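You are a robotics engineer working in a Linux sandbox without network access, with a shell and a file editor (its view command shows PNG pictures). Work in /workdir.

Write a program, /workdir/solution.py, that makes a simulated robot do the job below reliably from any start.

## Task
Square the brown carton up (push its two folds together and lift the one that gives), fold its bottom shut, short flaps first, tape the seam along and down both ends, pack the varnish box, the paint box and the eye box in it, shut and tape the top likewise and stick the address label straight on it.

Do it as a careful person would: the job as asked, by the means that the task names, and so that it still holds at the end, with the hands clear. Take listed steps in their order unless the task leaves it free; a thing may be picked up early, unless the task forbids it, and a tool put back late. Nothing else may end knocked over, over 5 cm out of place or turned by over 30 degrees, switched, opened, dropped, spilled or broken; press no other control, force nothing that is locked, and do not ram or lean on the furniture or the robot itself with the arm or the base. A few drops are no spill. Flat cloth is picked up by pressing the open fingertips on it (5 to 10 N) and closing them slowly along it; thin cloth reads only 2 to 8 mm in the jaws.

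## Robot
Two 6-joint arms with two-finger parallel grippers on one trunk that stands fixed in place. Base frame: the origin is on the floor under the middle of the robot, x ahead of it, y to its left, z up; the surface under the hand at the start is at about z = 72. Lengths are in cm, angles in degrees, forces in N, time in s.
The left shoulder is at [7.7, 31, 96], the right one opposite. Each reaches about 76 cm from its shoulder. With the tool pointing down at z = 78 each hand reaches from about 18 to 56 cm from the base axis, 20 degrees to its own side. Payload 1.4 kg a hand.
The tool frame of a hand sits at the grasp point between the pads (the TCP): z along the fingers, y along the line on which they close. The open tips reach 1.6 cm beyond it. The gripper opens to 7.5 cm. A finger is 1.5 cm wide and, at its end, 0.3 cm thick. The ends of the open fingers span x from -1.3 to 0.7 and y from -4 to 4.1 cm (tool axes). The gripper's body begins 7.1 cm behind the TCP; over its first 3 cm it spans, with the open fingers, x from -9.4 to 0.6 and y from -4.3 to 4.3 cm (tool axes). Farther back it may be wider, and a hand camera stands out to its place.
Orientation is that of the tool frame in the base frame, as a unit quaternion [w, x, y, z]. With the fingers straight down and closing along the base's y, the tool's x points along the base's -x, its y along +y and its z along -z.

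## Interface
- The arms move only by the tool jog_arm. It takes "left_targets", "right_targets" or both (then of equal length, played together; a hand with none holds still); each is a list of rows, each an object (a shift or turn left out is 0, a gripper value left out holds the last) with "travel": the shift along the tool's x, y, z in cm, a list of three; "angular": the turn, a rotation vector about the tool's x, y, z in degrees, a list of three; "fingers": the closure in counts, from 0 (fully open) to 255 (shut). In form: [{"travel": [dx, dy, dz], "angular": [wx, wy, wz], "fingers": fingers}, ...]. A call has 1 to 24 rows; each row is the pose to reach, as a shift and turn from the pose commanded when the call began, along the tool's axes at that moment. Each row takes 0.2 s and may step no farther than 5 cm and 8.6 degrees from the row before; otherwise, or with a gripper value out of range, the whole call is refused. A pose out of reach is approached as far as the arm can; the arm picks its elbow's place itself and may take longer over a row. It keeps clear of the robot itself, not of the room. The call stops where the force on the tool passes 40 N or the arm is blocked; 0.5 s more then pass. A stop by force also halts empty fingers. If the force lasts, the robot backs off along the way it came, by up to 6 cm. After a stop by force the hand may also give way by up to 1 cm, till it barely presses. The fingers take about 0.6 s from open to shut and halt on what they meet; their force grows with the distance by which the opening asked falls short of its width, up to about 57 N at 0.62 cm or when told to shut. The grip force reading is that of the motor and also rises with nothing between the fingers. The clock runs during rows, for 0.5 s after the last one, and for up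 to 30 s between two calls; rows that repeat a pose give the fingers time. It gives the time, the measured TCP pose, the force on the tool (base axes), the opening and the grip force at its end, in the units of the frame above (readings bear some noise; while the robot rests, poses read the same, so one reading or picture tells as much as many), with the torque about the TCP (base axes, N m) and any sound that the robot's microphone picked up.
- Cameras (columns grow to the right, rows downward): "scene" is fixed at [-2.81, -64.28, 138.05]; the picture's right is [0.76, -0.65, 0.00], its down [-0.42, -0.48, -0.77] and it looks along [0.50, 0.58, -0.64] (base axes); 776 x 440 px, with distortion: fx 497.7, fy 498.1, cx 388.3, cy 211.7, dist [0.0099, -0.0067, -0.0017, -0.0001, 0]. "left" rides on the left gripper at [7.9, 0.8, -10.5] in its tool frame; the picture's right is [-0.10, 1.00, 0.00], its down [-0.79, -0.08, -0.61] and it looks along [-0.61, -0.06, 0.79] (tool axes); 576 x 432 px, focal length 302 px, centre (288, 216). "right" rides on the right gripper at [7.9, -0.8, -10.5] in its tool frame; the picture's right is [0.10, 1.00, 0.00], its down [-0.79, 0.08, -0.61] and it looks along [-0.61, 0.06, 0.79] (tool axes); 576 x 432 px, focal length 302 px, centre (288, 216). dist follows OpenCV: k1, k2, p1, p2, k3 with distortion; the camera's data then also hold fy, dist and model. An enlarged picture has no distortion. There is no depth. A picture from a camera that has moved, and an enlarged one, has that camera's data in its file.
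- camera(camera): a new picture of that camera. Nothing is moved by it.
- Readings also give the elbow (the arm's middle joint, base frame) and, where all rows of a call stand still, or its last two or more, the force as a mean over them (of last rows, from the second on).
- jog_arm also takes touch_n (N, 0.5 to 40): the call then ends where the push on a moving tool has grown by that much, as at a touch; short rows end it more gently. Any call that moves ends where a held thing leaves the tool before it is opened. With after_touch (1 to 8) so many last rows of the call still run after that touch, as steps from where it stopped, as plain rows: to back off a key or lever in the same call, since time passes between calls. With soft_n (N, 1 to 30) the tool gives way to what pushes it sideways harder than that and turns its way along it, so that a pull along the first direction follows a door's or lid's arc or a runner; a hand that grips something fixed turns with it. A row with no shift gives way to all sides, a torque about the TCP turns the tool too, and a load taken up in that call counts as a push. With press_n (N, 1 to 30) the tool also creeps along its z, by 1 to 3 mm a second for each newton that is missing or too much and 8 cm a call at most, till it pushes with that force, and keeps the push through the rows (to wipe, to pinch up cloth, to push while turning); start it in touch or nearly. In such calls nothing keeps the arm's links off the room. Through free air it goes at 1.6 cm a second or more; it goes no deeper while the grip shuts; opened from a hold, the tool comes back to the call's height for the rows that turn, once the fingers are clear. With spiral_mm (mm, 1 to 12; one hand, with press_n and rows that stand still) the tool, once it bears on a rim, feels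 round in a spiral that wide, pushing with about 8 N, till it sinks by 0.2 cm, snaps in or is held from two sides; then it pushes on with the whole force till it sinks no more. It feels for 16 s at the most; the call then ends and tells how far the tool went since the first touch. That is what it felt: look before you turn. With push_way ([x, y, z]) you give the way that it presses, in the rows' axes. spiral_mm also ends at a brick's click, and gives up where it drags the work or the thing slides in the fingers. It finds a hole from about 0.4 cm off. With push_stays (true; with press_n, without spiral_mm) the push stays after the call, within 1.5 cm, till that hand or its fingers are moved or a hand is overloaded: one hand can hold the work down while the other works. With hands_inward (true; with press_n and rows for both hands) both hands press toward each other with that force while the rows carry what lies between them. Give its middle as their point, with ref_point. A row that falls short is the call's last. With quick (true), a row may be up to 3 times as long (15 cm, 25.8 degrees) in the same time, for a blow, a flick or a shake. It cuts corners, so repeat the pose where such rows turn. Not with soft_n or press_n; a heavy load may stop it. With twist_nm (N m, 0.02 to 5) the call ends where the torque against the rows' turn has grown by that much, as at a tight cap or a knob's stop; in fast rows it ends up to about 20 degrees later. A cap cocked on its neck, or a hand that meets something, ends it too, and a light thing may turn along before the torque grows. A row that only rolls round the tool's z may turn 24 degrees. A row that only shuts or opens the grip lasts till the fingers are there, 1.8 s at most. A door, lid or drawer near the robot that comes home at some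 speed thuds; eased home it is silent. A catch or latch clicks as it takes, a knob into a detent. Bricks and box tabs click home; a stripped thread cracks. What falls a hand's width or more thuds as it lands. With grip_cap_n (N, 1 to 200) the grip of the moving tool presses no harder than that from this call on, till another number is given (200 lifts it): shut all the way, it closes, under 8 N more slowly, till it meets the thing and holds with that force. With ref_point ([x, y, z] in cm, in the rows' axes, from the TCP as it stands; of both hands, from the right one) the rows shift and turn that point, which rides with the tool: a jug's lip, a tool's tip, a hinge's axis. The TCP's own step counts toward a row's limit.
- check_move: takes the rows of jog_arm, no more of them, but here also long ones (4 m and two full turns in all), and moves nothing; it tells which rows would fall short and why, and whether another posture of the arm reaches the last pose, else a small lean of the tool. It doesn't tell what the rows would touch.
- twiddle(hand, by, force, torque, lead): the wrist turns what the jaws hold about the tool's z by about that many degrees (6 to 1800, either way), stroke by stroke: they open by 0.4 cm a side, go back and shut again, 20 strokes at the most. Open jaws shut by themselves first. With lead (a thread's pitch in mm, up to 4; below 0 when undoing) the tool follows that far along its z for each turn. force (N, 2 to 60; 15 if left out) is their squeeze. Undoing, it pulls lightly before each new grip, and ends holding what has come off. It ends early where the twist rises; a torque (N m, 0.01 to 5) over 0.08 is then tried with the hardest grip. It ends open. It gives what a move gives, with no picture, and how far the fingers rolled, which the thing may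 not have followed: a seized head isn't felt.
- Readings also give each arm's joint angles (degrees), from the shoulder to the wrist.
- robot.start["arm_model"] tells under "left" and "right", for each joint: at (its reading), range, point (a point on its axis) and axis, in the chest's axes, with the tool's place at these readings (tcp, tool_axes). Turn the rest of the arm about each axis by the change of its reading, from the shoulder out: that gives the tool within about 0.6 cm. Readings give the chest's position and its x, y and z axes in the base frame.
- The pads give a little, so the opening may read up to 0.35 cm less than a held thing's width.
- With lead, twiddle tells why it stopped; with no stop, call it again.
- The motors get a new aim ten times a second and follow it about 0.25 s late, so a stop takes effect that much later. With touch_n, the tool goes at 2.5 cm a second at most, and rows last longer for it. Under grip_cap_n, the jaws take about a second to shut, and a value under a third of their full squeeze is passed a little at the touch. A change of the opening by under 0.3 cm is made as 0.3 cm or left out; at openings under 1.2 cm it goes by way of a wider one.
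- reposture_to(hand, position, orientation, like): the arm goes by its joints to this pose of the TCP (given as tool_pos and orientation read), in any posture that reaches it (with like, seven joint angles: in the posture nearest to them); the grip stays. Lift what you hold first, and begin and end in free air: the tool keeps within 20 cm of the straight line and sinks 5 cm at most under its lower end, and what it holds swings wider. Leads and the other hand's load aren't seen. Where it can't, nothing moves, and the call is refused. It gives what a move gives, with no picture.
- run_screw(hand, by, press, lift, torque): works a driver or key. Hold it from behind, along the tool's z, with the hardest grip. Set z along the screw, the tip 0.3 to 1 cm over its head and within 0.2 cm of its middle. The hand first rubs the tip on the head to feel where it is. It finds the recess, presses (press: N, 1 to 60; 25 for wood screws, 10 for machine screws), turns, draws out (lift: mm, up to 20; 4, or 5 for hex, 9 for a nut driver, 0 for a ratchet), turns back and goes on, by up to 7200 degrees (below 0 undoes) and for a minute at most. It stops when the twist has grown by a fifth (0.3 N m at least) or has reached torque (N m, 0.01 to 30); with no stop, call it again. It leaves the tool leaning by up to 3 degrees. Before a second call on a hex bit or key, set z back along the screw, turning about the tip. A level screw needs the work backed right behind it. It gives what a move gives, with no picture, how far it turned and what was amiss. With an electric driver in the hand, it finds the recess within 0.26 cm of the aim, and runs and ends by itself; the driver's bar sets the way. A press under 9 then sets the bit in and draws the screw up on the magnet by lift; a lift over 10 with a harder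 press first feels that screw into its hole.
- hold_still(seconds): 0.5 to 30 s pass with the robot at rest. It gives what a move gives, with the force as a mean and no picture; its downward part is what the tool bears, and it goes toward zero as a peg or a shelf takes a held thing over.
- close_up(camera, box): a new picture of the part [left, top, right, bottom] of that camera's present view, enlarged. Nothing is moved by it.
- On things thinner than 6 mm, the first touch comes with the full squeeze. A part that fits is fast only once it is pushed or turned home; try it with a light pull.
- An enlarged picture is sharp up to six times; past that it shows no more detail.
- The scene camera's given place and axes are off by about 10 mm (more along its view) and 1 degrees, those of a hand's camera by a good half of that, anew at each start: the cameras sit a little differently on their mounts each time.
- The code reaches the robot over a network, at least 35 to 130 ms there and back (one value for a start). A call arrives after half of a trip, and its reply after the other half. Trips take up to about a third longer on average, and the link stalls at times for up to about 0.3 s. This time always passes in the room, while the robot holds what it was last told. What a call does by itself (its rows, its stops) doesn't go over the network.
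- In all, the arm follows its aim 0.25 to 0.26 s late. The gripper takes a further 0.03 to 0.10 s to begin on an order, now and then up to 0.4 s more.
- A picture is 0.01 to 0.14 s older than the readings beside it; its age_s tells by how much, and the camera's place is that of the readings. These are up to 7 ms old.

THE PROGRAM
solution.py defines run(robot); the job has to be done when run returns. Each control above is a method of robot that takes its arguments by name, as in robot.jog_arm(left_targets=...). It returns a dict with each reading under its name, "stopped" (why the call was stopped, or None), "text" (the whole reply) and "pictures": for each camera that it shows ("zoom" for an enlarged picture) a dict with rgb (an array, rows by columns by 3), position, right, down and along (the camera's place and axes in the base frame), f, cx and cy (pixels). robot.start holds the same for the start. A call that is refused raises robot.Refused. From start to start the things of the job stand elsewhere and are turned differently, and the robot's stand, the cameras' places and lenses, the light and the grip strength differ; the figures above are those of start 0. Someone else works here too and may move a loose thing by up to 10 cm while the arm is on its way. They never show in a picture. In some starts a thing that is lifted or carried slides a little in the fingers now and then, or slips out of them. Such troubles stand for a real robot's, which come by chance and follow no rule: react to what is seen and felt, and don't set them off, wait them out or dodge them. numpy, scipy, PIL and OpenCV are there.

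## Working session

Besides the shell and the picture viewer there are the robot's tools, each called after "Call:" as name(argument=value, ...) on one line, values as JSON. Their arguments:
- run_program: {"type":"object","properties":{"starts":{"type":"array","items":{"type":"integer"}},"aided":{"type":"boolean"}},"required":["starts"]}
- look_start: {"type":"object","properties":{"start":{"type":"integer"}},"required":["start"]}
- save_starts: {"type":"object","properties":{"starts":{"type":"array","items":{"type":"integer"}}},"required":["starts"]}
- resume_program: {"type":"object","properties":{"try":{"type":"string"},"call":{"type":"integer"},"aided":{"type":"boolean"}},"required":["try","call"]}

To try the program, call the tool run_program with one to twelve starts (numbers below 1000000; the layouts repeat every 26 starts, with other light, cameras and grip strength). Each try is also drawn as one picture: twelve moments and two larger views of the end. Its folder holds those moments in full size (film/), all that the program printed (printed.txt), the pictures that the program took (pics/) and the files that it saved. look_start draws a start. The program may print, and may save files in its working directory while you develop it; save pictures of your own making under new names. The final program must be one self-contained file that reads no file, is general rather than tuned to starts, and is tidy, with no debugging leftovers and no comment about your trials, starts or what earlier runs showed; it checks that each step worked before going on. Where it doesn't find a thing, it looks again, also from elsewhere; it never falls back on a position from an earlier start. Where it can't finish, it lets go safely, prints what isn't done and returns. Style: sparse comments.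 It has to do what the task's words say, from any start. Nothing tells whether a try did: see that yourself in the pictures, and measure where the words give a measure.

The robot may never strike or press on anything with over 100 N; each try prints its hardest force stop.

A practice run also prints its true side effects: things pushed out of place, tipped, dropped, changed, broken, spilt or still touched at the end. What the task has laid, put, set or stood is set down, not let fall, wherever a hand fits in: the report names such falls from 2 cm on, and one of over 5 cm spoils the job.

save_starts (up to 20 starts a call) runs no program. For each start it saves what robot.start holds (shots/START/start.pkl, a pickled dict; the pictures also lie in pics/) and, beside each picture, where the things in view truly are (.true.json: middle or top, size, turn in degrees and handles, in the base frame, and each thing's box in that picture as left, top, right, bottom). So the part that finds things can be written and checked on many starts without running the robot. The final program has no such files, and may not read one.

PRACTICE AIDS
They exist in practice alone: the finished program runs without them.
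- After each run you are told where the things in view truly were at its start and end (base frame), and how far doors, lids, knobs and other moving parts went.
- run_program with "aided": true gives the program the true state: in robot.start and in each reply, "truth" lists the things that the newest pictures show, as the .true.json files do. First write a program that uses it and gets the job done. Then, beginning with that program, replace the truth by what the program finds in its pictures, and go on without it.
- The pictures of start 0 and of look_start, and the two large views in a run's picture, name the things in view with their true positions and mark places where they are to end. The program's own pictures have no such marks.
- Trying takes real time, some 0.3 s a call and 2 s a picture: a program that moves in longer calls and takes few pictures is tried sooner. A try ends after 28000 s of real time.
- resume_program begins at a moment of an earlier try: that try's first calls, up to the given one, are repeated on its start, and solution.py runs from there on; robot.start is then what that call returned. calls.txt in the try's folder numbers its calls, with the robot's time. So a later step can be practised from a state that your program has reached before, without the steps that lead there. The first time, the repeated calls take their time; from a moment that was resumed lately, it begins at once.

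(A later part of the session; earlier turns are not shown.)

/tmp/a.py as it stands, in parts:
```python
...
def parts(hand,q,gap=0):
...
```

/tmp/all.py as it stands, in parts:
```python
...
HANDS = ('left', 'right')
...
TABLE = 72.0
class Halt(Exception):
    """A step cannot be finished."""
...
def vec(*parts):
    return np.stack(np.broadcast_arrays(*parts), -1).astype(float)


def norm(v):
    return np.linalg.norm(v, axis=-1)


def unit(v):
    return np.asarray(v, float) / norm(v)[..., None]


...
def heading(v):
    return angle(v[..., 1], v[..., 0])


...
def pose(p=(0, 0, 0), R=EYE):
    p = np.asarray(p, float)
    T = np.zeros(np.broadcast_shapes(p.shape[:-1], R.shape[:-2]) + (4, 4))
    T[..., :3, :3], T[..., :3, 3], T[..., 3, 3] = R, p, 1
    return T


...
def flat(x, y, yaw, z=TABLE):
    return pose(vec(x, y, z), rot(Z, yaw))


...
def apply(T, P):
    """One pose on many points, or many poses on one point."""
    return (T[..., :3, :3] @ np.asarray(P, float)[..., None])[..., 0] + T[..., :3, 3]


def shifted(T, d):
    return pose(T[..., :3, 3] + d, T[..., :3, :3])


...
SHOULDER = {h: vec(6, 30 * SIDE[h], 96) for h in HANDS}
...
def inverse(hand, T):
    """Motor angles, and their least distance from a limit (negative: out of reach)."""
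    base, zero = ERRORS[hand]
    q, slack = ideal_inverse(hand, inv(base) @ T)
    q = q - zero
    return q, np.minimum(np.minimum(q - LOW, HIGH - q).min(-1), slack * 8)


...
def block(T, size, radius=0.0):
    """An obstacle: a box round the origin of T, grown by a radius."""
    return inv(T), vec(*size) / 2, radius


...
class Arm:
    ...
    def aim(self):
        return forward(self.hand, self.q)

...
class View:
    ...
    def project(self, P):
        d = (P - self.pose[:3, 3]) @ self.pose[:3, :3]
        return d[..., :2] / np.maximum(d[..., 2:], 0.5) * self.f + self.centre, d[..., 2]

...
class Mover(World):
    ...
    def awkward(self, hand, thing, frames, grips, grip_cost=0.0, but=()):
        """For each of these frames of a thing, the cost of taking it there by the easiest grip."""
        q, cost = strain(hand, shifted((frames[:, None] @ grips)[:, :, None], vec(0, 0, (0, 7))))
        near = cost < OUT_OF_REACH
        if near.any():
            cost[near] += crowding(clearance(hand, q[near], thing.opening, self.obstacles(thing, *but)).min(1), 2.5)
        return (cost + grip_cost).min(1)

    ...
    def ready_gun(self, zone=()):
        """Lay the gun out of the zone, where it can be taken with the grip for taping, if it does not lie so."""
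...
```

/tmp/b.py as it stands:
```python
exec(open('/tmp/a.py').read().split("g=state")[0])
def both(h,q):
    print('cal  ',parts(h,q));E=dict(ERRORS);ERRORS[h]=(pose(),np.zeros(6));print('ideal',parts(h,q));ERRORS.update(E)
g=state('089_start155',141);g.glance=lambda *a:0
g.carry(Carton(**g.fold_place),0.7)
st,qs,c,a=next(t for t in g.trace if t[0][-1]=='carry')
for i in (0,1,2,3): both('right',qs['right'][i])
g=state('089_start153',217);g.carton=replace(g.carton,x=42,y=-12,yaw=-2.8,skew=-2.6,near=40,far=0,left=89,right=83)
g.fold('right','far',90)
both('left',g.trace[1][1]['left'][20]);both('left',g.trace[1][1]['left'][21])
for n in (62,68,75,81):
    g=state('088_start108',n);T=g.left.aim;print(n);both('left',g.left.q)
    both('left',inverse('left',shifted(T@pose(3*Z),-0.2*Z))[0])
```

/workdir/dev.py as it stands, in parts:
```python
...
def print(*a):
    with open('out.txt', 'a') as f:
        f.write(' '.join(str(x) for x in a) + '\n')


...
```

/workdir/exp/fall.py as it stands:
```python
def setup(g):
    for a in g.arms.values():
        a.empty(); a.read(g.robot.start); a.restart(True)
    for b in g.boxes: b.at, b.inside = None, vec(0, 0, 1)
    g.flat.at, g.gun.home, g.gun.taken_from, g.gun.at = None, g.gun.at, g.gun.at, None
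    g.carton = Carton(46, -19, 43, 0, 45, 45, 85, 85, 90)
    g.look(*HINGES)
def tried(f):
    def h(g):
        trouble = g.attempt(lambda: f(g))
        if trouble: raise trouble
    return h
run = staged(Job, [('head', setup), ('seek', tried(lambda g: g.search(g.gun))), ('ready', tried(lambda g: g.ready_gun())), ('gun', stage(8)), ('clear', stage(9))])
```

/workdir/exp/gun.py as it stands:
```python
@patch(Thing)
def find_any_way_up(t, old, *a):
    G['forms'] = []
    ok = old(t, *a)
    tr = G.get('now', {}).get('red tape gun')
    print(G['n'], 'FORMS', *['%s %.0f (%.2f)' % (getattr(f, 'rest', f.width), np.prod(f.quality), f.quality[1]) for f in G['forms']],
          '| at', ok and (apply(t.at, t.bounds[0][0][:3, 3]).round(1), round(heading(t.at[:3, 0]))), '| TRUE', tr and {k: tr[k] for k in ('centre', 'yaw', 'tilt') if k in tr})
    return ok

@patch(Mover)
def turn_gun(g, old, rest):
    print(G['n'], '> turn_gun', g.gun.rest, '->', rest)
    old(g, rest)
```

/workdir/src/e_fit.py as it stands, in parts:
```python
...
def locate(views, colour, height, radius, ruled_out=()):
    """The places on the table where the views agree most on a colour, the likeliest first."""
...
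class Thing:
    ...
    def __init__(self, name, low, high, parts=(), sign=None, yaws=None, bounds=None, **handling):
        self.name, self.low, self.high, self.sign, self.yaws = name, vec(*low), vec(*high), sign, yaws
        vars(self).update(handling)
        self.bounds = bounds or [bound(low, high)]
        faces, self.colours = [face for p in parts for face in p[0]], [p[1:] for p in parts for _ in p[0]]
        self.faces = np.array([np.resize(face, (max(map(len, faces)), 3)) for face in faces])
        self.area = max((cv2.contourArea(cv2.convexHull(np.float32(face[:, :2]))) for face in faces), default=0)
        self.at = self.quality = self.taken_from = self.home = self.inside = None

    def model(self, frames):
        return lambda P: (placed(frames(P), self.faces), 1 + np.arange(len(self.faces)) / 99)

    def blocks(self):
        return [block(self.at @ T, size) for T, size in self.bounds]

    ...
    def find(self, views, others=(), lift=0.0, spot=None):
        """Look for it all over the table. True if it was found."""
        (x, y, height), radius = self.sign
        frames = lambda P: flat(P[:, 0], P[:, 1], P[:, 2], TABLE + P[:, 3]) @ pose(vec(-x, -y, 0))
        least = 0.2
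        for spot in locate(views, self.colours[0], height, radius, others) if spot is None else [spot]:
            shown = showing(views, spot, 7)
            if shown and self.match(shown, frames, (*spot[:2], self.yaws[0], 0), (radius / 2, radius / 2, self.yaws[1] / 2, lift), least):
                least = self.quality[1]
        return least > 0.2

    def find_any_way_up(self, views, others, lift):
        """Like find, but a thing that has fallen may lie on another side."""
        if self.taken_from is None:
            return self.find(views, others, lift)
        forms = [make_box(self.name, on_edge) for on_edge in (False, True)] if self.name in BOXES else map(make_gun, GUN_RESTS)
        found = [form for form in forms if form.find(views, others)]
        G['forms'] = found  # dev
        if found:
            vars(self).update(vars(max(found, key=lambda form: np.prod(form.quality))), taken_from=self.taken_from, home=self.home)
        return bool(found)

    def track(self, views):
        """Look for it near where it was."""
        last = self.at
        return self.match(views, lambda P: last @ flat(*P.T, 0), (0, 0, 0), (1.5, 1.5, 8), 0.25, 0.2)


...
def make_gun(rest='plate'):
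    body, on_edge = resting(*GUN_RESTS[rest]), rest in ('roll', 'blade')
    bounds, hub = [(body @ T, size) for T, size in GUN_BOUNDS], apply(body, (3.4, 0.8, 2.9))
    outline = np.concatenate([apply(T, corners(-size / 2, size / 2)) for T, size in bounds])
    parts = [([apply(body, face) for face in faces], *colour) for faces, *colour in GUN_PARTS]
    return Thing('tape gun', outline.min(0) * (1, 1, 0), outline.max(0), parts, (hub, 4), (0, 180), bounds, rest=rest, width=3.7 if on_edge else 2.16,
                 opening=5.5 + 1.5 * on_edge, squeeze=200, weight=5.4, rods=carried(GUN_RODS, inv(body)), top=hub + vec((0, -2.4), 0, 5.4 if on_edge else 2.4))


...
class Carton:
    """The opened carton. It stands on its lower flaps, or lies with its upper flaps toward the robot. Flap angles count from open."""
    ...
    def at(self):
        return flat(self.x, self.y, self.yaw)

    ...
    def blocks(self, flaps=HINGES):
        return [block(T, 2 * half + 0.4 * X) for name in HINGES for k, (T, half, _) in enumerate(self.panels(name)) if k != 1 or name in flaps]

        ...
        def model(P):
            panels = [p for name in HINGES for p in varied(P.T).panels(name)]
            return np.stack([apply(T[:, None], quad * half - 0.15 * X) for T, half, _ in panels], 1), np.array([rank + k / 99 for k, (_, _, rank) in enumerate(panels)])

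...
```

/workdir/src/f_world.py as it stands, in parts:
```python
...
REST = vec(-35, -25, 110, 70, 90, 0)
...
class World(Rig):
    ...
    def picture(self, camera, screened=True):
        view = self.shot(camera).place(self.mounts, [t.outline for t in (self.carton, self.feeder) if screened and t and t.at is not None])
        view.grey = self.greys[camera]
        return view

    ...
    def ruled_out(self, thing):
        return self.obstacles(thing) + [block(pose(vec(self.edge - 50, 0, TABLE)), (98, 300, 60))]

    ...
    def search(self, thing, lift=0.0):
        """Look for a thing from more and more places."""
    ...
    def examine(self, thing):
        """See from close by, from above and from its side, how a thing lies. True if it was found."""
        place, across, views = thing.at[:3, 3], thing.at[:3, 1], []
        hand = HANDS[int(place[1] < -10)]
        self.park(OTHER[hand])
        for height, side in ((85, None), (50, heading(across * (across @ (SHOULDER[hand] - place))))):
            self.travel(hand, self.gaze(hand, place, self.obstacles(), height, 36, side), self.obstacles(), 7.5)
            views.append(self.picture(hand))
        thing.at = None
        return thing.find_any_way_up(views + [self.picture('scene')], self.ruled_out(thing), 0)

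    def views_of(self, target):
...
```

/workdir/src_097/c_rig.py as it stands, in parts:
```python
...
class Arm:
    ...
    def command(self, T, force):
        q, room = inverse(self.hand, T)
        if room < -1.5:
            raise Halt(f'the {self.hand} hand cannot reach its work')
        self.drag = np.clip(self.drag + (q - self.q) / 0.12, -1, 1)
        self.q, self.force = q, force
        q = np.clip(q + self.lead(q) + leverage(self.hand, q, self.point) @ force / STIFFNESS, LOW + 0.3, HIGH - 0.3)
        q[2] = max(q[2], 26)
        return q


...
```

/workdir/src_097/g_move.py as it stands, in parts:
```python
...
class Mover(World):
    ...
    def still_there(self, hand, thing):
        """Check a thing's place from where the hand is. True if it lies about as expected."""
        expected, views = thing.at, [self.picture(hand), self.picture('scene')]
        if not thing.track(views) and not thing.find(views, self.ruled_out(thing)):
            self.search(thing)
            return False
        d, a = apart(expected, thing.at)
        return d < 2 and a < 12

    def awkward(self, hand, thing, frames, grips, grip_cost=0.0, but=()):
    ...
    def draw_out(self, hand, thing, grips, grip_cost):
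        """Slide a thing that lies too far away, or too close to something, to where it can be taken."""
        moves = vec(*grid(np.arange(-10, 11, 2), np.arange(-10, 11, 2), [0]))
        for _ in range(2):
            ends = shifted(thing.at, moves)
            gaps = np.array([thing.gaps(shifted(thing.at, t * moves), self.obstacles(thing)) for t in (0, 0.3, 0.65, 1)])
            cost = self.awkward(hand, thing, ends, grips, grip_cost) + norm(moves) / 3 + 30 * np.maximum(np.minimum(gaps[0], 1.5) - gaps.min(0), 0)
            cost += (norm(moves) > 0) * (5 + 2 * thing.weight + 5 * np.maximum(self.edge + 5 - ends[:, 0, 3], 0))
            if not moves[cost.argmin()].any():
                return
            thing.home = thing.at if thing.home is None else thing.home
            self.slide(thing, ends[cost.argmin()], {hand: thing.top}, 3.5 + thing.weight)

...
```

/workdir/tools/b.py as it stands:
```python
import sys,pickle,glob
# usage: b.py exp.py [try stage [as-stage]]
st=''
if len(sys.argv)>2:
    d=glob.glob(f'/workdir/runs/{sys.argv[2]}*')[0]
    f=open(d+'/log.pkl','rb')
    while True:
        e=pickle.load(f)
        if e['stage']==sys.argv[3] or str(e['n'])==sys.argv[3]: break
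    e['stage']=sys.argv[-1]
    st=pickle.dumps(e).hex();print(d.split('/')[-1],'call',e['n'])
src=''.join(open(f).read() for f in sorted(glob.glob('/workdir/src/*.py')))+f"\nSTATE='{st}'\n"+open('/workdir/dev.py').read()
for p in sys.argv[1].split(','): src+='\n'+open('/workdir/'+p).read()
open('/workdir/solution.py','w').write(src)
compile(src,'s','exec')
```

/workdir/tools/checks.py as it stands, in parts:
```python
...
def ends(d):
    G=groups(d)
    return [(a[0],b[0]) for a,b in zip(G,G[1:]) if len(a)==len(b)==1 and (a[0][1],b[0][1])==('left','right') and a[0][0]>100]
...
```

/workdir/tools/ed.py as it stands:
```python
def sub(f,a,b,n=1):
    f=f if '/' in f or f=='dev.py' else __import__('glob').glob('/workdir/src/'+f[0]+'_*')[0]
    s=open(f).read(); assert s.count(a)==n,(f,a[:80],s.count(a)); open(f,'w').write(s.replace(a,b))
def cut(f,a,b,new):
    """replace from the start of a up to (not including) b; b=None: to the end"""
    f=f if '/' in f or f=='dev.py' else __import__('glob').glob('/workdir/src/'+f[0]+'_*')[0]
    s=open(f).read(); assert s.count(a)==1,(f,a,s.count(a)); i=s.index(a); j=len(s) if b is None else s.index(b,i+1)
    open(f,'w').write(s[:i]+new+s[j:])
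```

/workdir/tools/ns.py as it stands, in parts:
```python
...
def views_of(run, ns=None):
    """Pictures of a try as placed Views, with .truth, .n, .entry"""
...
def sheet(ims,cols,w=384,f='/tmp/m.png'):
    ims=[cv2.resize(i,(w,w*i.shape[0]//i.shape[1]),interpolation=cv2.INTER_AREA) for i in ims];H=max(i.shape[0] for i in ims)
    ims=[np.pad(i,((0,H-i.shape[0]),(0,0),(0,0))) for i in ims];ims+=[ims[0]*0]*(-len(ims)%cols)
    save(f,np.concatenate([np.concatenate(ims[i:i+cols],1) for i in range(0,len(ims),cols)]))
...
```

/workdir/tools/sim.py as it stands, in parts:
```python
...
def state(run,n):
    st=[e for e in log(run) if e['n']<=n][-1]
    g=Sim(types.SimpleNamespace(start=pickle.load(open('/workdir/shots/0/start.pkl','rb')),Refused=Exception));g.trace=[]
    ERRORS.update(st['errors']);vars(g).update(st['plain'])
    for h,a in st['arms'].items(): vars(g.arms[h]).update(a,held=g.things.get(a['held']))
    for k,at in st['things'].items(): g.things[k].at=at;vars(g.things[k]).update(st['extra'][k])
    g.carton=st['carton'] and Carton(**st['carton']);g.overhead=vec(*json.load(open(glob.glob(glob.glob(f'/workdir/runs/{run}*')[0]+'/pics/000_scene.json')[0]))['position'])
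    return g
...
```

```bash
cd /workdir; grep -v SEEN runs/098_start210/out.txt | cut -c1-230 | head -90
```

```text
== head call 52 t 96.5
== seek call 57 t 1379.6
57 > search tape gun
61 FORMS plate 16 (0.24) roll 17 (0.30) back 107 (0.68) blade 28 (0.51) | at (array([ 69.1, -59.6,  75.4]), 129) | TRUE None
67 FORMS | at False | TRUE {'centre': [64.7, -51.5, 74.7], 'yaw': 129.0, 'tilt': 176}
70 FORMS | at False | TRUE {'centre': [64.5, -51.7, 74.7], 'yaw': 129.0, 'tilt': 176}
73 FORMS | at False | TRUE {'centre': [64.4, -51.9, 74.7], 'yaw': 129.0, 'tilt': 176}
76 FORMS | at False | TRUE None
79 FORMS | at False | TRUE None
82 FORMS | at False | TRUE None
85 FORMS | at False | TRUE None
88 FORMS | at False | TRUE {'centre': [63.0, -53.9, 74.7], 'yaw': 126.0, 'tilt': 174}
TROUBLE 88 the tape gun is not to be found ['_run_module_as_main', '_run_code', '<module>', 'h', 'search']
Taking stock, because the tape gun is not to be found.
99 > search tape gun
103 FORMS back 103 (0.66) | at (array([ 65.9, -63.8,  75.4]), 124) | TRUE None
109 FORMS | at False | TRUE {'centre': [62.0, -55.3, 74.7], 'yaw': 123.0, 'tilt': 175}
112 FORMS | at False | TRUE {'centre': [61.9, -55.5, 74.7], 'yaw': 123.0, 'tilt': 176}
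115 FORMS | at False | TRUE None
118 FORMS | at False | TRUE None
121 FORMS | at False | TRUE None
124 FORMS | at False | TRUE None
127 FORMS | at False | TRUE None
130 FORMS | at False | TRUE {'centre': [60.3, -57.3, 74.7], 'yaw': 120.0, 'tilt': 174}
TROUBLE 130 the tape gun is not to be found ['<module>', 'h', 'recover', 'seek', 'search']
Taking stock, because the tape gun is not to be found.
141 > search tape gun
145 FORMS back 104 (0.54) | at (array([ 62.4, -67.5,  75.4]), 118) | TRUE None
153 FORMS | at False | TRUE {'centre': [59.2, -58.6, 74.7], 'yaw': 118.0, 'tilt': 175}
156 FORMS | at False | TRUE {'centre': [59.1, -58.7, 74.7], 'yaw': 117.0, 'tilt': 176}
159 FORMS | at False | TRUE None
162 FORMS | at False | TRUE None
165 FORMS | at False | TRUE None
168 FORMS back 210 (0.51) | at (array([ 62.5, -67.6,  75.4]), 118) | TRUE None
174 FORMS | at False | TRUE {'centre': [57.7, -60.1, 74.7], 'yaw': 115.0, 'tilt': 176}
177 FORMS back 235 (0.45) | at (array([ 62.4, -67.6,  75.4]), 118) | TRUE None
183 FORMS | at False | TRUE {'centre': [56.9, -61.0, 74.7], 'yaw': 113.0, 'tilt': 176}
186 FORMS back 190 (0.29) | at (array([ 58. , -70. ,  75.4]), 107) | TRUE {'centre': [56.6, -61.1, 74.7], 'yaw': 113.0, 'tilt': 175}
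192 FORMS | at False | TRUE {'centre': [56.3, -61.6, 74.7], 'yaw': 112.0, 'tilt': 176}
TROUBLE 192 the tape gun is not to be found ['<module>', 'h', 'recover', 'seek', 'search']
Taking stock, because the tape gun is not to be found.
203 > search tape gun
207 FORMS back 109 (0.68) | at (array([ 57. , -72. ,  75.4]), 109) | TRUE None
213 FORMS | at False | TRUE {'centre': [55.2, -62.5, 74.7], 'yaw': 110.0, 'tilt': 176}
216 FORMS back 166 (0.67) | at (array([ 56.9, -72. ,  75.4]), 110) | TRUE {'centre': [55.0, -62.7, 74.7], 'yaw': 110.0, 'tilt': 176}
222 FORMS | at False | TRUE {'centre': [54.6, -63.0, 74.7], 'yaw': 109.0, 'tilt': 176}
225 FORMS back 194 (0.60) | at (array([ 56.9, -72. ,  75.4]), 110) | TRUE None
231 FORMS | at False | TRUE {'centre': [53.9, -63.5, 74.7], 'yaw': 108.0, 'tilt': 176}
234 FORMS back 194 (0.60) | at (array([ 56.9, -72. ,  75.4]), 110) | TRUE None
240 FORMS | at False | TRUE {'centre': [53.0, -64.1, 74.7], 'yaw': 107.0, 'tilt': 175}
243 FORMS back 194 (0.60) | at (array([ 56.9, -72. ,  75.4]), 110) | TRUE None
249 FORMS | at False | TRUE {'centre': [52.3, -64.7, 74.7], 'yaw': 105.0, 'tilt': 176}
252 FORMS back 194 (0.60) | at (array([ 56.9, -72. ,  75.4]), 110) | TRUE None
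258 FORMS | at False | TRUE {'centre': [51.5, -65.2, 74.7], 'yaw': 104.0, 'tilt': 176}
261 FORMS back 149 (0.33) | at (array([ 56.9, -72.1,  75.4]), 110) | TRUE None
267 FORMS | at False | TRUE {'centre': [50.2, -65.9, 74.7], 'yaw': 103.0, 'tilt': 174}
270 FORMS | at False | TRUE {'centre': [50.3, -66.0, 74.7], 'yaw': 102.0, 'tilt': 176}
TROUBLE 270 the tape gun is not to be found ['<module>', 'h', 'recover', 'seek', 'search']
Taking stock, because the tape gun is not to be found.
281 > search tape gun
285 FORMS back 50 (0.61) | at (array([ 49.4, -76.3,  75.4]), 101) | TRUE None
292 FORMS | at False | TRUE {'centre': [48.5, -67.0, 74.7], 'yaw': 100.0, 'tilt': 176}
296 FORMS | at False | TRUE {'centre': [48.1, -67.1, 74.8], 'yaw': 99.0, 'tilt': 174}
299 FORMS | at False | TRUE None
302 FORMS | at False | TRUE None
305 FORMS | at False | TRUE None
308 FORMS | at False | TRUE None
311 FORMS back 102 (0.31) | at (array([ 48.5, -76.7,  75.4]), 99) | TRUE {'centre': [46.9, -67.9, 74.7], 'yaw': 97.0, 'tilt': 176}
318 FORMS | at False | TRUE {'centre': [46.1, -68.3, 74.7], 'yaw': 96.0, 'tilt': 176}
321 FORMS | at False | TRUE {'centre': [45.9, -68.4, 74.7], 'yaw': 95.0, 'tilt': 176}
TROUBLE 321 the tape gun is not to be found ['<module>', 'h', 'recover', 'seek', 'search']
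Taking stock, because the tape gun is not to be found.
332 > search tape gun
336 FORMS | at False | TRUE {'centre': [45.0, -68.7, 74.7], 'yaw': 93.0, 'tilt': 176}
339 FORMS | at False | TRUE {'centre': [44.8, -68.7, 74.7], 'yaw': 92.0, 'tilt': 176}
342 FORMS | at False | TRUE None
345 FORMS | at False | TRUE None
348 FORMS | at False | TRUE {'centre': [44.2, -68.8, 74.7], 'yaw': 89.0, 'tilt': 176}
351 FORMS | at False | TRUE {'centre': [43.9, -68.9, 74.7], 'yaw': 88.0, 'tilt': 175}
354 FORMS | at False | TRUE {'centre': [43.6, -68.9, 74.7], 'yaw': 87.0, 'tilt': 175}
357 FORMS | at False | TRUE {'centre': [43.1, -69.1, 74.7], 'yaw': 86.0, 'tilt': 176}
TROUBLE 357 the tape gun is not to be found ['<module>', 'h', 'recover', 'seek', 'search']
HALT Halt('the tape gun is not to be found') [('h', 2496), ('attempt', 2156), ('recover', 2147), ('seek', 1969), ('search', 1149)]
```

```bash
cd /workdir; cat > /tmp/ov3.py <<'E'
from ns import *
ims=[]
for n in (67,153,240,318):
    V=views_of('098_start210',range(n-4,n+1))[-3:];s=V[0].entry
    T={t['name']:t for v in V for t in v.truth or []}['red tape gun'];true=s['G']['gauge']@flat(*T['centre'][:2],T['yaw'])
    t=make_gun('back');print(n,[v.camera for v in V],T['centre'],'hub',apply(true,t.sign[0]),'spots',locate(V,t.colours[0],t.sign[0][2],4,[block(pose(vec(34.5 - 50, 0, TABLE)), (98, 300, 60))])[:,:2].tolist())
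    t.at=true;print('  track',t.track(V),t.quality)
    for v in V[:2]:
        im=v.rgb.copy();F=t.model(lambda P:t.at[None])(None)[0][0]
        for f in F: cv2.polylines(im,[cv2.convexHull((v.project(f)[0]*16).round().astype(np.int32))],True,(0,255,0),1,cv2.LINE_AA,4)
        ims.append(im)
sheet(ims,4,400)
E
PYTHONPATH=tools:$PYTHONPATH python3 /tmp/ov3.py
```

```text
67 ['right', 'right', 'scene'] [64.7, -51.5, 74.7] hub [ 63.56 -48.72  74.9 ] spots [[40.0, -16.0]]
  track True (np.float64(508.6208889195637), np.float64(0.5252261047110579))
153 ['right', 'scene'] [59.2, -58.6, 74.7] hub [ 58.73 -55.62  74.9 ] spots [[40.0, -16.0], [55.0, -52.0]]
  track True (np.float64(279.08123504279854), np.float64(0.6228812331754131))
240 ['right', 'right', 'scene'] [53.0, -64.1, 74.7] hub [ 53.23 -61.05  74.9 ] spots [[40.0, -16.0]]
  track True (np.float64(454.88711614485186), np.float64(0.47009921968966456))
318 ['right', 'right', 'scene'] [46.1, -68.3, 74.7] hub [ 47.02 -65.31  74.9 ] spots [[40.0, -16.0]]
  track True (np.float64(459.3741819102479), np.float64(0.40585825660307))
```

View /tmp/m.png

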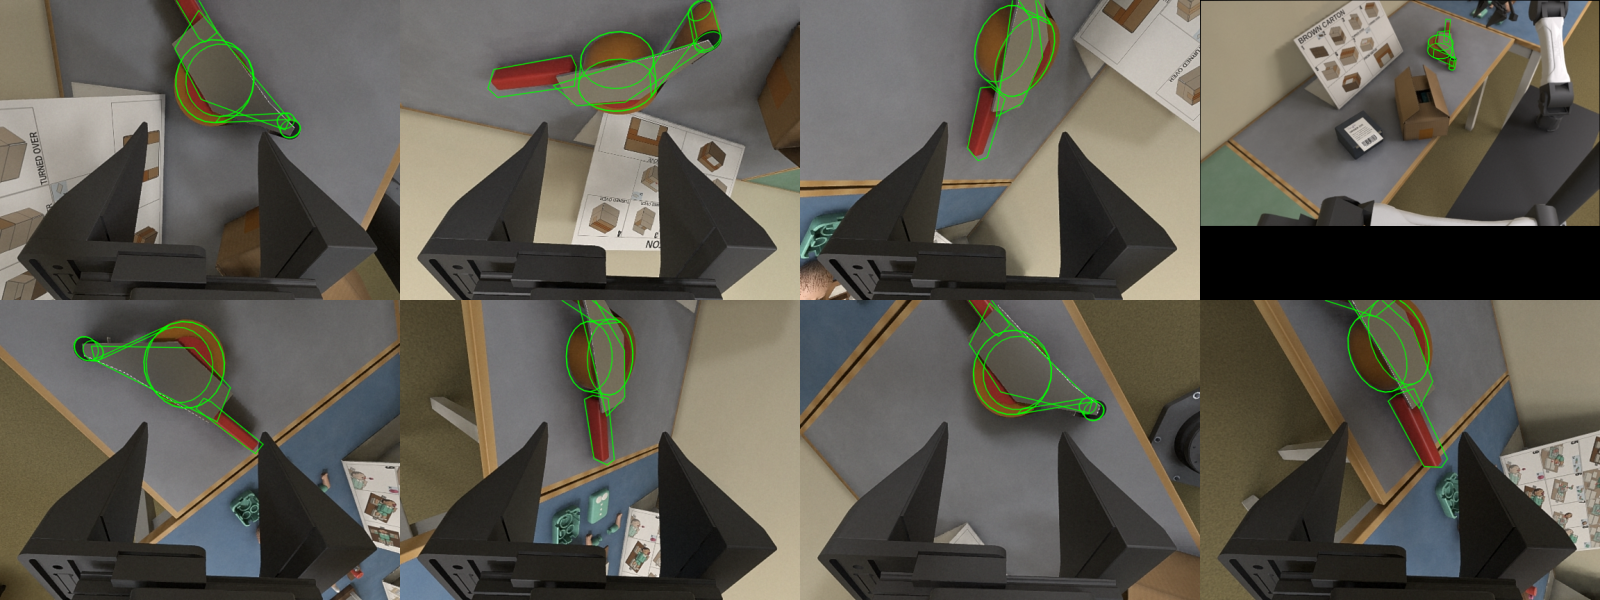

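```bash
cd /workdir && PYTHONPATH=tools python3 - <<'E'
from ed import *
sub('e',"        vars(self).update(handling)\n","        vars(self).update(dict(mark=parts and parts[0][1:]), **handling)\n")
sub('e',"locate(views, self.colours[0],","locate(views, self.mark,")
sub('e',"bounds, rest=rest, width=3.7 if on_edge else 2.16,","bounds, mark=('orange red',), rest=rest, width=3.7 if on_edge else 2.16,")
sub('e',"def find_any_way_up(self, views, others, lift):","def find_any_way_up(self, views, others, lift, spot=None):")
sub('e',"if form.find(views, others)]","if form.find(views, others, 0, spot)]")
sub('f',"place, across, views = thing.at[:3, 3], thing.at[:3, 1], []","place, spot, across, views = thing.at[:3, 3], apply(thing.at, thing.sign[0]), thing.at[:3, 1], []")
sub('f',"""        return thing.find_any_way_up(views + [self.picture('scene')], self.ruled_out(thing), 0)
""","""        views.append(self.picture('scene'))
        return any(thing.find_any_way_up(views, self.ruled_out(thing), 0, near) for near in (spot, None))
""")
E
cat > /tmp/ov4.py <<'E'
from ns import *
G={};import ns;ns.G=G
for run,n,k in (('098_start210',61,2),('098_start210',67,3),('098_start210',70,3),('098_start210',240,3),('098_start210',318,3),('098_start210',336,2),('097_start186',76,3),('097_start186',82,3),('097_start207',84,3),('097_start210',97,3)):
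    V=views_of(run,range(n-9,n+1))[-k:];s=V[0].entry
    T={t['name']:t for v in V for t in v.truth or []}.get('red tape gun')
    c=s['carton'] and Carton(**s['carton'])
    t=make_gun();t.taken_from=pose();ok=t.find_any_way_up(V,[block(pose(vec(s['plain']['edge'] - 50, 0, TABLE)), (98, 300, 60))]+(c.blocks() if c else []),0)
    print(run,n,*['%s %.0f (%.2f)' % (f.rest, np.prod(f.quality), f.quality[1]) for f in G['forms']],'|',ok and (t.rest,t.at[:2,3],round(heading(t.at[:3,0]))),T and (T['centre'],T['yaw'],T['tilt']))
E
(PYTHONPATH=tools:$PYTHONPATH python3 /tmp/ov4.py > /tmp/new.txt 2>&1 & PYTHONPATH=tools:$PYTHONPATH python3 /tmp/reg.py > /tmp/old.txt 2>&1; wait); cat /tmp/new.txt /tmp/old.txt; python3 tools/b.py exp/full.py,exp/gun.py,exp/fall.py 097_start210 head
```

```text
098_start210 61 back 137 (0.44) | ('back', array([ 64.89, -51.69]), 130) None
098_start210 67 back 268 (0.53) | ('back', array([ 64.76, -51.85]), 129) ([64.7, -51.5, 74.7], 129.0, 176)
098_start210 70 back 278 (0.57) | ('back', array([ 64.83, -51.78]), 129) ([64.5, -51.7, 74.7], 129.0, 176)
098_start210 240 back 215 (0.47) | ('back', array([ 53.28, -64.82]), 107) ([53.0, -64.1, 74.7], 107.0, 175)
098_start210 318 back 187 (0.41) | ('back', array([ 46.15, -68.85]), 96) ([46.1, -68.3, 74.7], 96.0, 176)
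098_start210 336 roll 11 (0.40) back 61 (0.65) | ('back', array([ 45.28, -69.56]), 94) ([45.0, -68.7, 74.7], 93.0, 176)
097_start186 76 plate 60 (0.72) back 28 (0.38) blade 14 (0.23) | ('plate', array([ 31.22, -51.9 ]), 160) ([31.1, -51.9, 74.9], 160.0, 0)
097_start186 82 plate 274 (0.72) | ('plate', array([ 31.13, -52.  ]), 160) ([31.1, -51.9, 74.9], 160.0, 0)
097_start207 84 roll 176 (0.56) | ('roll', array([ 44.11, -53.4 ]), 159) ([43.4, -56.1, 76.9], 160.0, 90)
097_start210 97 roll 189 (0.74) blade 149 (0.43) | ('roll', array([ 46.63, -55.7 ]), 113) ([43.8, -56.4, 76.9], 112.0, 90)
sg 17 missed [] mean [-0.05 -0.05 -1.21  0.6  10.62] sd [0.12 0.16 0.69] max [0.35 0.46 3.05] min [0.57 9.04]
sf 17 missed [] mean [ 0.07  0.   -0.19  0.74  9.61] sd [0.08 0.08 0.37] max [0.21 0.18 0.88] min [0.69 8.97]
tg 78 missed [] mean [-0.01 -0.1   0.05  0.74  2.18] sd [0.24 0.24 0.68] max [0.79 0.71 1.97] min [0.59 0.2 ]
tf 14 missed [] mean [ 0.12 -0.02 -0.57  0.8   2.16] sd [0.17 0.19 0.88] max [0.49 0.39 2.28] min [0.72 1.21]
hand 29 missed [] mean [-0.02 -0.02  0.43  0.71  1.79] sd [0.18 0.21 0.57] max [0.55 0.42 1.36] min [0.52 1.03]
097_start210 call 52
```

```bash
cd /workdir && cat > /tmp/t2.py <<'E'
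from sim import *
class S(Sim):
    def still_there(s,*a): return True
    def examine(s,t):
        r=s.want;home=t.home;at=t.at;vars(t).update(vars(make_gun(r)),home=home);t.at=at;print('   now',r,at[:2,3],round(heading(at[:3,0])),'slid'*any('slide' in x[0] for x in s.trace));s.trace=[];return True
    def turn_gun(s,r): s.want=r;super().turn_gun(r)
    def grip(s,h,gap,*a,**k): s.arms[h].gap=max(gap,s.gun.width);return True
for rest,x,y,yaw in (('back',65,-52,130),('back',46,-68,96),('roll',36,-38,250),('roll',60,-45,10),('blade',50,-62,180)):
    g=state('098_start210',67);g.__class__=S;home=g.gun.home
    for h in HANDS: g.arms[h].q=g.arms[h].angles=g.arms[h].sent=REST
    vars(g.gun).update(vars(make_gun(rest)),home=home);g.gun.at=flat(x,y,yaw);print(rest,x,y,yaw);t0=time.time()
    try: g.ready_gun();print('   ready',g.gun.at[:2,3],round(heading(g.gun.at[:3,0])),'%.0fs'%(time.time()-t0))
    except Halt as e:
        import traceback;print('   HALT',e,[f.name for f in traceback.extract_tb(e.__traceback__)][-5:],g.gun.at is not None and g.gun.at[:2,3])
E
PYTHONPATH=tools:$PYTHONPATH timeout 250 python3 /tmp/t2.py
```

```text
Traceback (most recent call last):
  File "/tmp/t2.py", line 9, in <module>
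    g=state('098_start210',67);g.__class__=S;home=g.gun.home
  File "/workdir/tools/sim.py", line 21, in state
    g.carton=st['carton'] and Carton(**st['carton']);g.overhead=vec(*json.load(open(glob.glob(glob.glob(f'/workdir/runs/{run}*')[0]+'/pics/000_scene.json')[0]))['position'])
                                                                                    ~~~~~~~~~~~~~~~~~~~~~~~~~~~~~~~~~~~~~~~~~~~~~~~~~~~~~~~~~~~~~~~~~~~~~~~^^^
IndexError: list index out of range
```

```bash
cd /workdir && sed -i "s#;g.overhead=vec(\*json.load.*##" tools/sim.py && PYTHONPATH=tools:$PYTHONPATH timeout 250 python3 /tmp/t2.py
```

```text
back 65 -52 130
   now roll [ 52.7  -61.45] 165 slid
   now plate [ 55.04 -55.38] -86 slid
   ready [ 55.04 -55.38] -86 1s
back 46 -68 96
   now roll [ 52.7  -61.45] 165 
   now plate [ 55.04 -55.38] -86 slid
   ready [ 55.04 -55.38] -86 1s
roll 36 -38 250
   now plate [ 50.72 -54.23] -71 slid
   ready [ 46.5 -50. ] 24 1s
roll 60 -45 10
   now plate [ 50.72 -54.23] -71 
   ready [ 46.5 -50. ] 24 1s
blade 50 -62 180
   now plate [ 50.72 -56.57] 84 slid
   ready [ 46.5 -48. ] 42 1s
```

```bash
cd /workdir && PYTHONPATH=tools python3 - <<'E'
from ed import *
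sub('g',"expected, views = thing.at, [self.picture(hand), self.picture('scene')]","expected, shape, views = thing.at, thing.high, [self.picture(hand), self.picture('scene')]")
sub('g',"""            self.search(thing)
            return False
""","""            self.search(thing)
            if (thing.high != shape).any():
                raise Halt(f'the {thing.name} has fallen over')
            return False
""")
E
python3 tools/b.py exp/full.py,exp/gun.py,exp/fall.py 097_start210 head
```

```text
097_start210 call 52
```

Call:
resume_program(try="096_start210", call=713, aided=true)

```text
start 210: the program ran to its end; ended at 1488 s after 59 calls; force stops 0; side effects: order gun is still touched; picture: runs/099_start210/film.png
truly, at the start (base frame, cm): brown carton middle [51.1, -21.2, 72.2], turned -70.0 degrees; varnish box middle [41.7, 8.4, 74.1], turned -131.0 degrees; brown carton inside top [46.9, -22.7, 79.8], turned -70.0 degrees; paint box middle [56.0, 20.3, 73.6], turned 82.0 degrees; eye box middle [45.1, 21.2, 73.4], turned 25.0 degrees; address label middle [53.0, 3.0, 79.5], turned -104.0 degrees; brown carton left bottom flap middle [42.0, -21.3, 72.8], turned to 0.0 degrees (shut 90.0, open 0.0); brown carton front bottom flap middle [42.7, -24.2, 72.2], turned to 0.0 degrees (shut 90.0, open 0.0); brown carton back bottom flap middle [47.7, -38.3, 73.1], turned to 0.0 degrees (shut 90.0, open 0.0); brown carton left wall middle [50.1, -18.4, 72.8], turned to 2.0 degrees (shut 90.0, open 0.0); brown carton back wall middle [56.1, -35.4, 73.1], turned to 178.0 degrees (shut 90.0, open 0.0); gift tray middle [35.3, 55.0, 73.7], turned -90.0 degrees; brown carton left top flap middle [58.1, -15.6, 72.8], turned to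 0.0 degrees (shut 90.0, open 0.0); brown carton front top flap middle [59.4, -18.3, 72.2], turned to 0.0 degrees (shut 90.0, open 0.0); brown carton back top flap middle [64.5, -32.4, 73.1], turned to 0.0 degrees (shut 90.0, open 0.0); folded yellow t-shirt middle [56.5, 54.6, 75.0], turned -89.0 degrees
truly, at the end (base frame, cm): brown carton middle [50.9, -14.0, 77.2], turned -45.0 degrees; address label middle [53.0, 3.0, 79.5], turned -104.0 degrees; red tape gun middle [58.5, -48.0, 74.8], turned 151.0 degrees; brown carton right top flap middle [50.3, -24.3, 82.2], turned to 86.4 degrees (shut 90.0, open 0.0); leaflet middle [81.5, -24.6, 85.3], turned -90.0 degrees; brown carton back wall middle [40.0, -24.8, 77.2], turned to 90.3 degrees (shut 90.0, open 0.0); brown carton back top flap middle [41.8, -23.0, 85.1], turned to 42.3 degrees (shut 90.0, open 0.0); doll chest middle [57.8, -92.5, 72.8], turned -90.0 degrees; brown carton front top flap middle [49.1, -15.8, 85.1], turned to 43.4 degrees (shut 90.0, open 0.0); doll back middle [47.8, -92.5, 73.2], turned -90.0 degrees; brown carton left top flap middle [40.6, -14.5, 82.2], turned to 86.5 degrees (shut 90.0, open 0.0)
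truly, parts that move: brown carton left bottom flap turns from 90 (shut) to 0 (open) degrees: 0 at the start, 0 to 0 on the way, 0 at the end; brown carton front bottom flap turns from 90 (shut) to 0 (open) degrees: 0 at the start, 0 to 0 on the way, 0 at the end; brown carton back bottom flap turns from 90 (shut) to 0 (open) degrees: 0 at the start, 0 to 0 on the way, 0 at the end; brown carton left wall turns from 90 (shut) to 0 (open) degrees: 2 at the start, 2 to 89.7 on the way, 89.7 at the end; brown carton back wall turns from 90 (shut) to 0 (open) degrees: 178 at the start, 90.3 to 178 on the way, 90.3 at the end; brown carton left top flap turns from 90 (shut) to 0 (open) degrees: 0 at the start, 0 to 86.5 on the way, 86.5 at the end; brown carton front top flap turns from 90 (shut) to 0 (open) degrees: 0 at the start, 0 to 43.4 on the way, 43.4 at the end; brown carton back top flap turns from 90 (shut) to 0 (open) degrees: 0 at the start, 0 to 42.3 on the way, 42.3 at the end
```

```bash
cd /workdir; grep -v SEEN runs/099_start210/out.txt | cut -c1-230 | head -70
```

```text
== head call 52 t 96.5
== seek call 57 t 1379.6
57 > search tape gun
61 FORMS roll 16 (0.30) back 106 (0.67) blade 28 (0.47) | at (array([ 69.1, -59.6,  75.4]), 129) | TRUE None
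67 FORMS back 252 (0.50) | at (array([ 69. , -59.4,  75.4]), 129) | TRUE {'centre': [64.6, -51.4, 74.7], 'yaw': 130.0, 'tilt': 174}
== ready call 67 t 1398.6
67 > turn_gun back -> roll
67 > slide tape gun [ 57.  -47.5] {'right': array([[ 3.4, -0.8,  5.3],
       [ 1. , -0.8,  5.3]])} 8.9
74 > pick right tape gun
77 seen tape gun True [154.66   0.62] err 0.2 0.4 yaw -2.2
  score 235 ['right'] ['f', 'pick'] -6 [5.4 5.4 5.4 5.4 0.8]
TROUBLE 77 the right hand cannot reach its work ['turn_gun', 'turn_gun', 'shift', 'pick', 'choose']
Taking stock, because the right hand cannot reach its work.
88 > turn_gun back -> roll
88 > slide tape gun [ 56.9 -48.8] {'right': array([[ 3.4, -0.8,  5.3],
       [ 1. , -0.8,  5.3]])} 8.9
96 > pick right tape gun
100 seen tape gun True [173.81   0.63] err 0.2 0.6 yaw -1.7
TROUBLE 103 the right hand cannot reach its work ['shift', 'pick', 'line', 'follow', 'command']
Taking stock, because the right hand cannot reach its work.
TROUBLE 105 the right hand cannot reach its work ['let_go', 'withdraw', 'line', 'follow', 'command']
Taking stock, because the right hand cannot reach its work.
TROUBLE 107 the right hand cannot reach its work ['let_go', 'withdraw', 'line', 'follow', 'command']
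Taking stock, because the right hand cannot reach its work.
TROUBLE 109 the right hand cannot reach its work ['let_go', 'withdraw', 'line', 'follow', 'command']
Taking stock, because the right hand cannot reach its work.
TROUBLE 111 the right hand cannot reach its work ['let_go', 'withdraw', 'line', 'follow', 'command']
HALT Halt('the right hand cannot reach its work') [('h', 2499), ('attempt', 2159), ('recover', 2145), ('let_go', 2138), ('withdraw', 2130), ('line', 464), ('follow', 432), ('command', 402)]
```

```bash
cd /workdir && cat src/b_plan.py | sed -n 1,200p | grep -n "def \|OUT_OF" | head -40; sed -n '/^def strain/,/^def route/p' src/b_plan.py; sed -n '/^def ideal_inverse/,/^def leverage/p' src/a_kin.py; grep -n "^LOW\|^HIGH" src/*.py; tail -14 runs/099_start210/calls.txt | cut -c1-150
```

```text
5:OUT_OF_REACH = 200
8:def block(T, size, radius=0.0):
13:def rod_block(a, b, radius):
17:def beads(rods):
22:def finger_rods(gap):
33:def link_rods(hand, at, ways):
40:def arm_blocks(hand, q, gap, load=()):
46:def distance(points, radii, blocks):
59:def clearance(hand, q, gap, avoid, work=(), load=()):
64:    def balls(T, at, ways):
78:def strain(hand, poses):
82:    return q, (np.maximum(8 - room, 0) / 3) ** 2 + OUT_OF_REACH * (room < 0.5)
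85:def crowding(room, margin):
89:def best_path(paths, cost, gap, avoid, work=(), load=(), margin=2.5):
105:def swept(hand, poses, gap=0.0, load=()):
109:def leanings(tilts, step=30, roll_step=20):
116:def joint_steps(a, b):
120:def route(hand, start, goal, gap, avoid, load, least_x, margin=3.5):
def strain(hand, poses):
    """Joint angles for sets of poses, and a cost of each set that grows toward the limits of reach."""
    q, room = inverse(hand, poses)
    room = room.min(-1)
    return q, (np.maximum(8 - room, 0) / 3) ** 2 + OUT_OF_REACH * (room < 0.5)


def crowding(room, margin):
    return 2 * np.maximum(margin - room, 0) ** 2 + 20 * np.maximum(0.3 - room, 0)


def best_path(paths, cost, gap, avoid, work=(), load=(), margin=2.5):
    """Of the candidate paths (by hand, N x M poses), the one that best joins low cost with reach and clearance, and its score."""
    solved = {h: strain(h, poses) for h, poses in paths.items()}
    score = cost + sum(more for _, more in solved.values())
    best, least = 0, np.inf
    order = np.argsort(score)
    for first in range(0, min(len(order), 3000), 100):
        batch = order[first:first + 100]
        if score[batch[0]] >= least:
            break
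        total = score[batch] + sum(crowding(clearance(h, q[batch], gap, avoid, work, load).min(1), margin) for h, (q, _) in solved.items())
        if total.min() < least:
            best, least = batch[total.argmin()], total.min()
    return best, least


def swept(hand, poses, gap=0.0, load=()):
    return [b for q in inverse(hand, np.array(poses))[0] for b in arm_blocks(hand, q, gap, load)]


def leanings(tilts, step=30, roll_step=20):
    """Tool orientations that lean from straight down."""
    tilt, way, roll = grid(tilts, np.arange(0, 360, step), np.arange(0, 360, roll_step))
    keep = (tilt > 0) | (way == 0)
    return (rot(Z, way) @ rot(Y, -tilt) @ rot(Z, roll - way) @ DOWN)[keep]


def joint_steps(a, b):
    return np.max(np.abs(b - a) / (4.5, 4.5, 4.5, 7, 7, 9), -1)


def route(hand, start, goal, gap, avoid, load, least_x, margin=3.5):
def ideal_inverse(hand, T):
    """Joint angles, and how much farther the arm could stretch."""
    s = SIDE[hand]
    w = apply(T, -WRIST_TO_TCP) - SHOULDER[hand]
    yaw = heading(w)
    M = rot(Z, -yaw) @ T[..., :3, :3] @ HAND0.T
    pitch, roll = angle(-M[..., 2, 0], M[..., 0, 0]), angle(-M[..., 1, 2], M[..., 1, 1])
    side = np.degrees(np.arcsin(np.clip(M[..., 1, 0], -1, 1)))
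    r, h = norm(w[..., :2]) - 2 - 7.4 * cos(pitch), w[..., 2] + 7.4 * sin(pitch)
    d = np.hypot(r, h)
    bend = np.degrees(np.arccos(np.clip((d * d - UPPER ** 2 - FORE ** 2) / (2 * UPPER * FORE), -1, 1)))
    q2, q3 = angle(r, h) - angle(FORE * sin(bend), UPPER + FORE * cos(bend)), bend + angle(6, 24.5)
    return vec(-s * yaw, q2, q3, pitch - q2 - q3 + 90, 90 + s * side, -s * roll), UPPER + FORE - 0.3 - d


def chain(hand, q):
    """Like ideal_chain, but where the calibrated arm truly is."""
    base, zero = ERRORS[hand]
    T, at, ways = ideal_chain(hand, q + zero)
    return base @ T, apply(base, at), ways @ base[:3, :3].T


def forward(hand, q):
    return chain(hand, q)[0]


def inverse(hand, T):
    """Motor angles, and their least distance from a limit (negative: out of reach)."""
    base, zero = ERRORS[hand]
    q, slack = ideal_inverse(hand, inv(base) @ T)
    q = q - zero
    return q, np.minimum(np.minimum(q - LOW, HIGH - q).min(-1), slack * 8)


def leverage(hand, q, point):
src/a_kin.py:120:LOW = vec(-148, -88, 2, -88, 2, -118)
src/a_kin.py:121:HIGH = vec(173, 118, 175, 88, 178, 118)
759 1469.7 s jog_arm
760 1469.7 s camera
761 1469.8 s camera
762 1471.3 s jog_arm
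763 1474.3 s jog_arm
764 1476.5 s jog_arm
765 1477.6 s jog_arm
766 1479.6 s jog_arm
767 1480.4 s jog_arm
768 1482.2 s jog_arm
769 1483.0 s jog_arm
770 1485.0 s jog_arm
771 1485.8 s jog_arm
772 1487.6 s jog_arm
```

```bash
cd /workdir && PYTHONPATH=tools:$PYTHONPATH python3 - <<'E'
from sim import *
for n in (77,100):
    g=state('099_start210',n);a=g.right;print(n,a.q,a.angles,inverse('right',a.aim)[1],a.aim[:3,3],a.aim[:3,2],g.gun.at[:2,3],heading(g.gun.at[:3,0]))
sheet([cv2.imread(f)[:,:,::-1] for f in sorted(glob.glob('runs/099_start210/film/*.png'))[-4:]],2,560)
E
```

```text
77 [-19.11  57.75  58.27  39.02 106.19  29.25] [-18.32  58.94  56.01  40.12 105.35  29.97] 28.063241979646648 [ 57.83 -51.29  81.58] [ 0.31 -0.39 -0.87] [ 56.96 -47.5 ] 128.81344544624187
100 [-20.85  58.84  56.59  36.9   99.69  16.44] [-20.08  60.11  54.67  37.73  98.58  17.  ] 25.813155609723708 [ 58.57 -52.32  81.58] [ 0.39 -0.31 -0.87] [ 56.91 -48.8 ] 141.17092763993722
```

View /tmp/m.png

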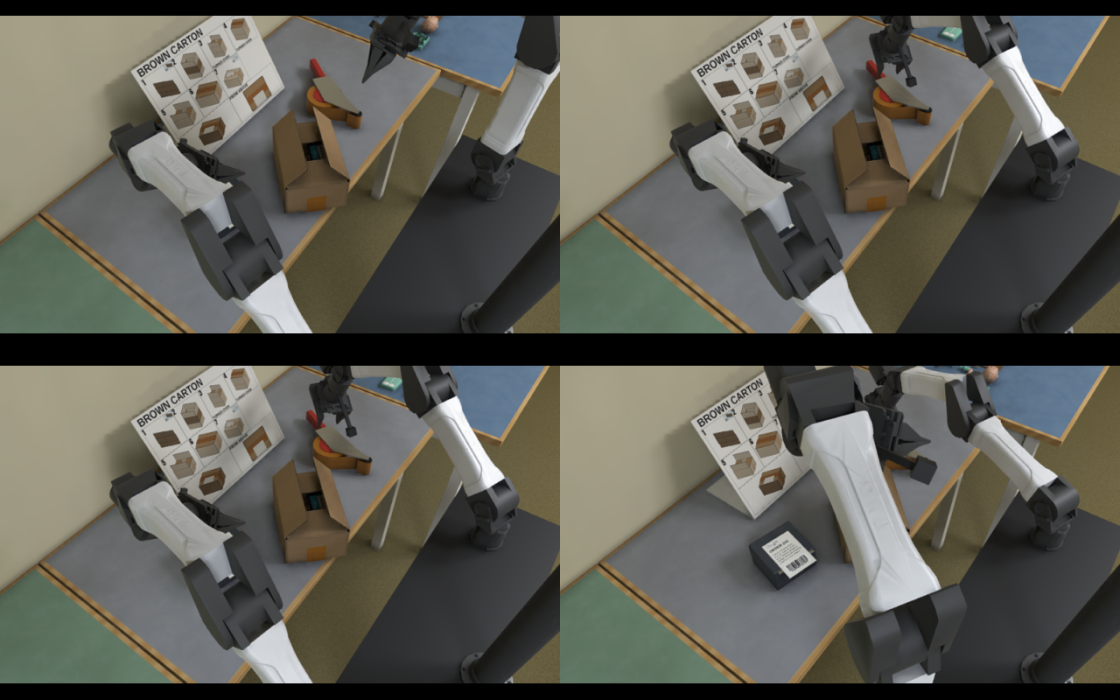

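```bash
cd /workdir && PYTHONPATH=tools python3 - <<'E'
from ed import *
sub('c',"if room < -1.5:","if room < -2.6:")
sub('g',"""            cost += (norm(moves) > 0) * (5 + 2 * thing.weight + 5 * np.maximum(self.edge + 5 - ends[:, 0, 3], 0))
""","""            spare = self.awkward(hand, thing, shifted(ends, 3 * unit((thing.at[:3, 3] - SHOULDER[hand]) * (1, 1, 0))), grips, grip_cost)
            cost += (norm(moves) > 0) * (5 + 2 * thing.weight + 5 * np.maximum(self.edge + 5 - ends[:, 0, 3], 0) + spare / 20)
""")
E
python3 tools/b.py exp/full.py,exp/gun.py,exp/fall.py 097_start210 head
```

```text
097_start210 call 52
```

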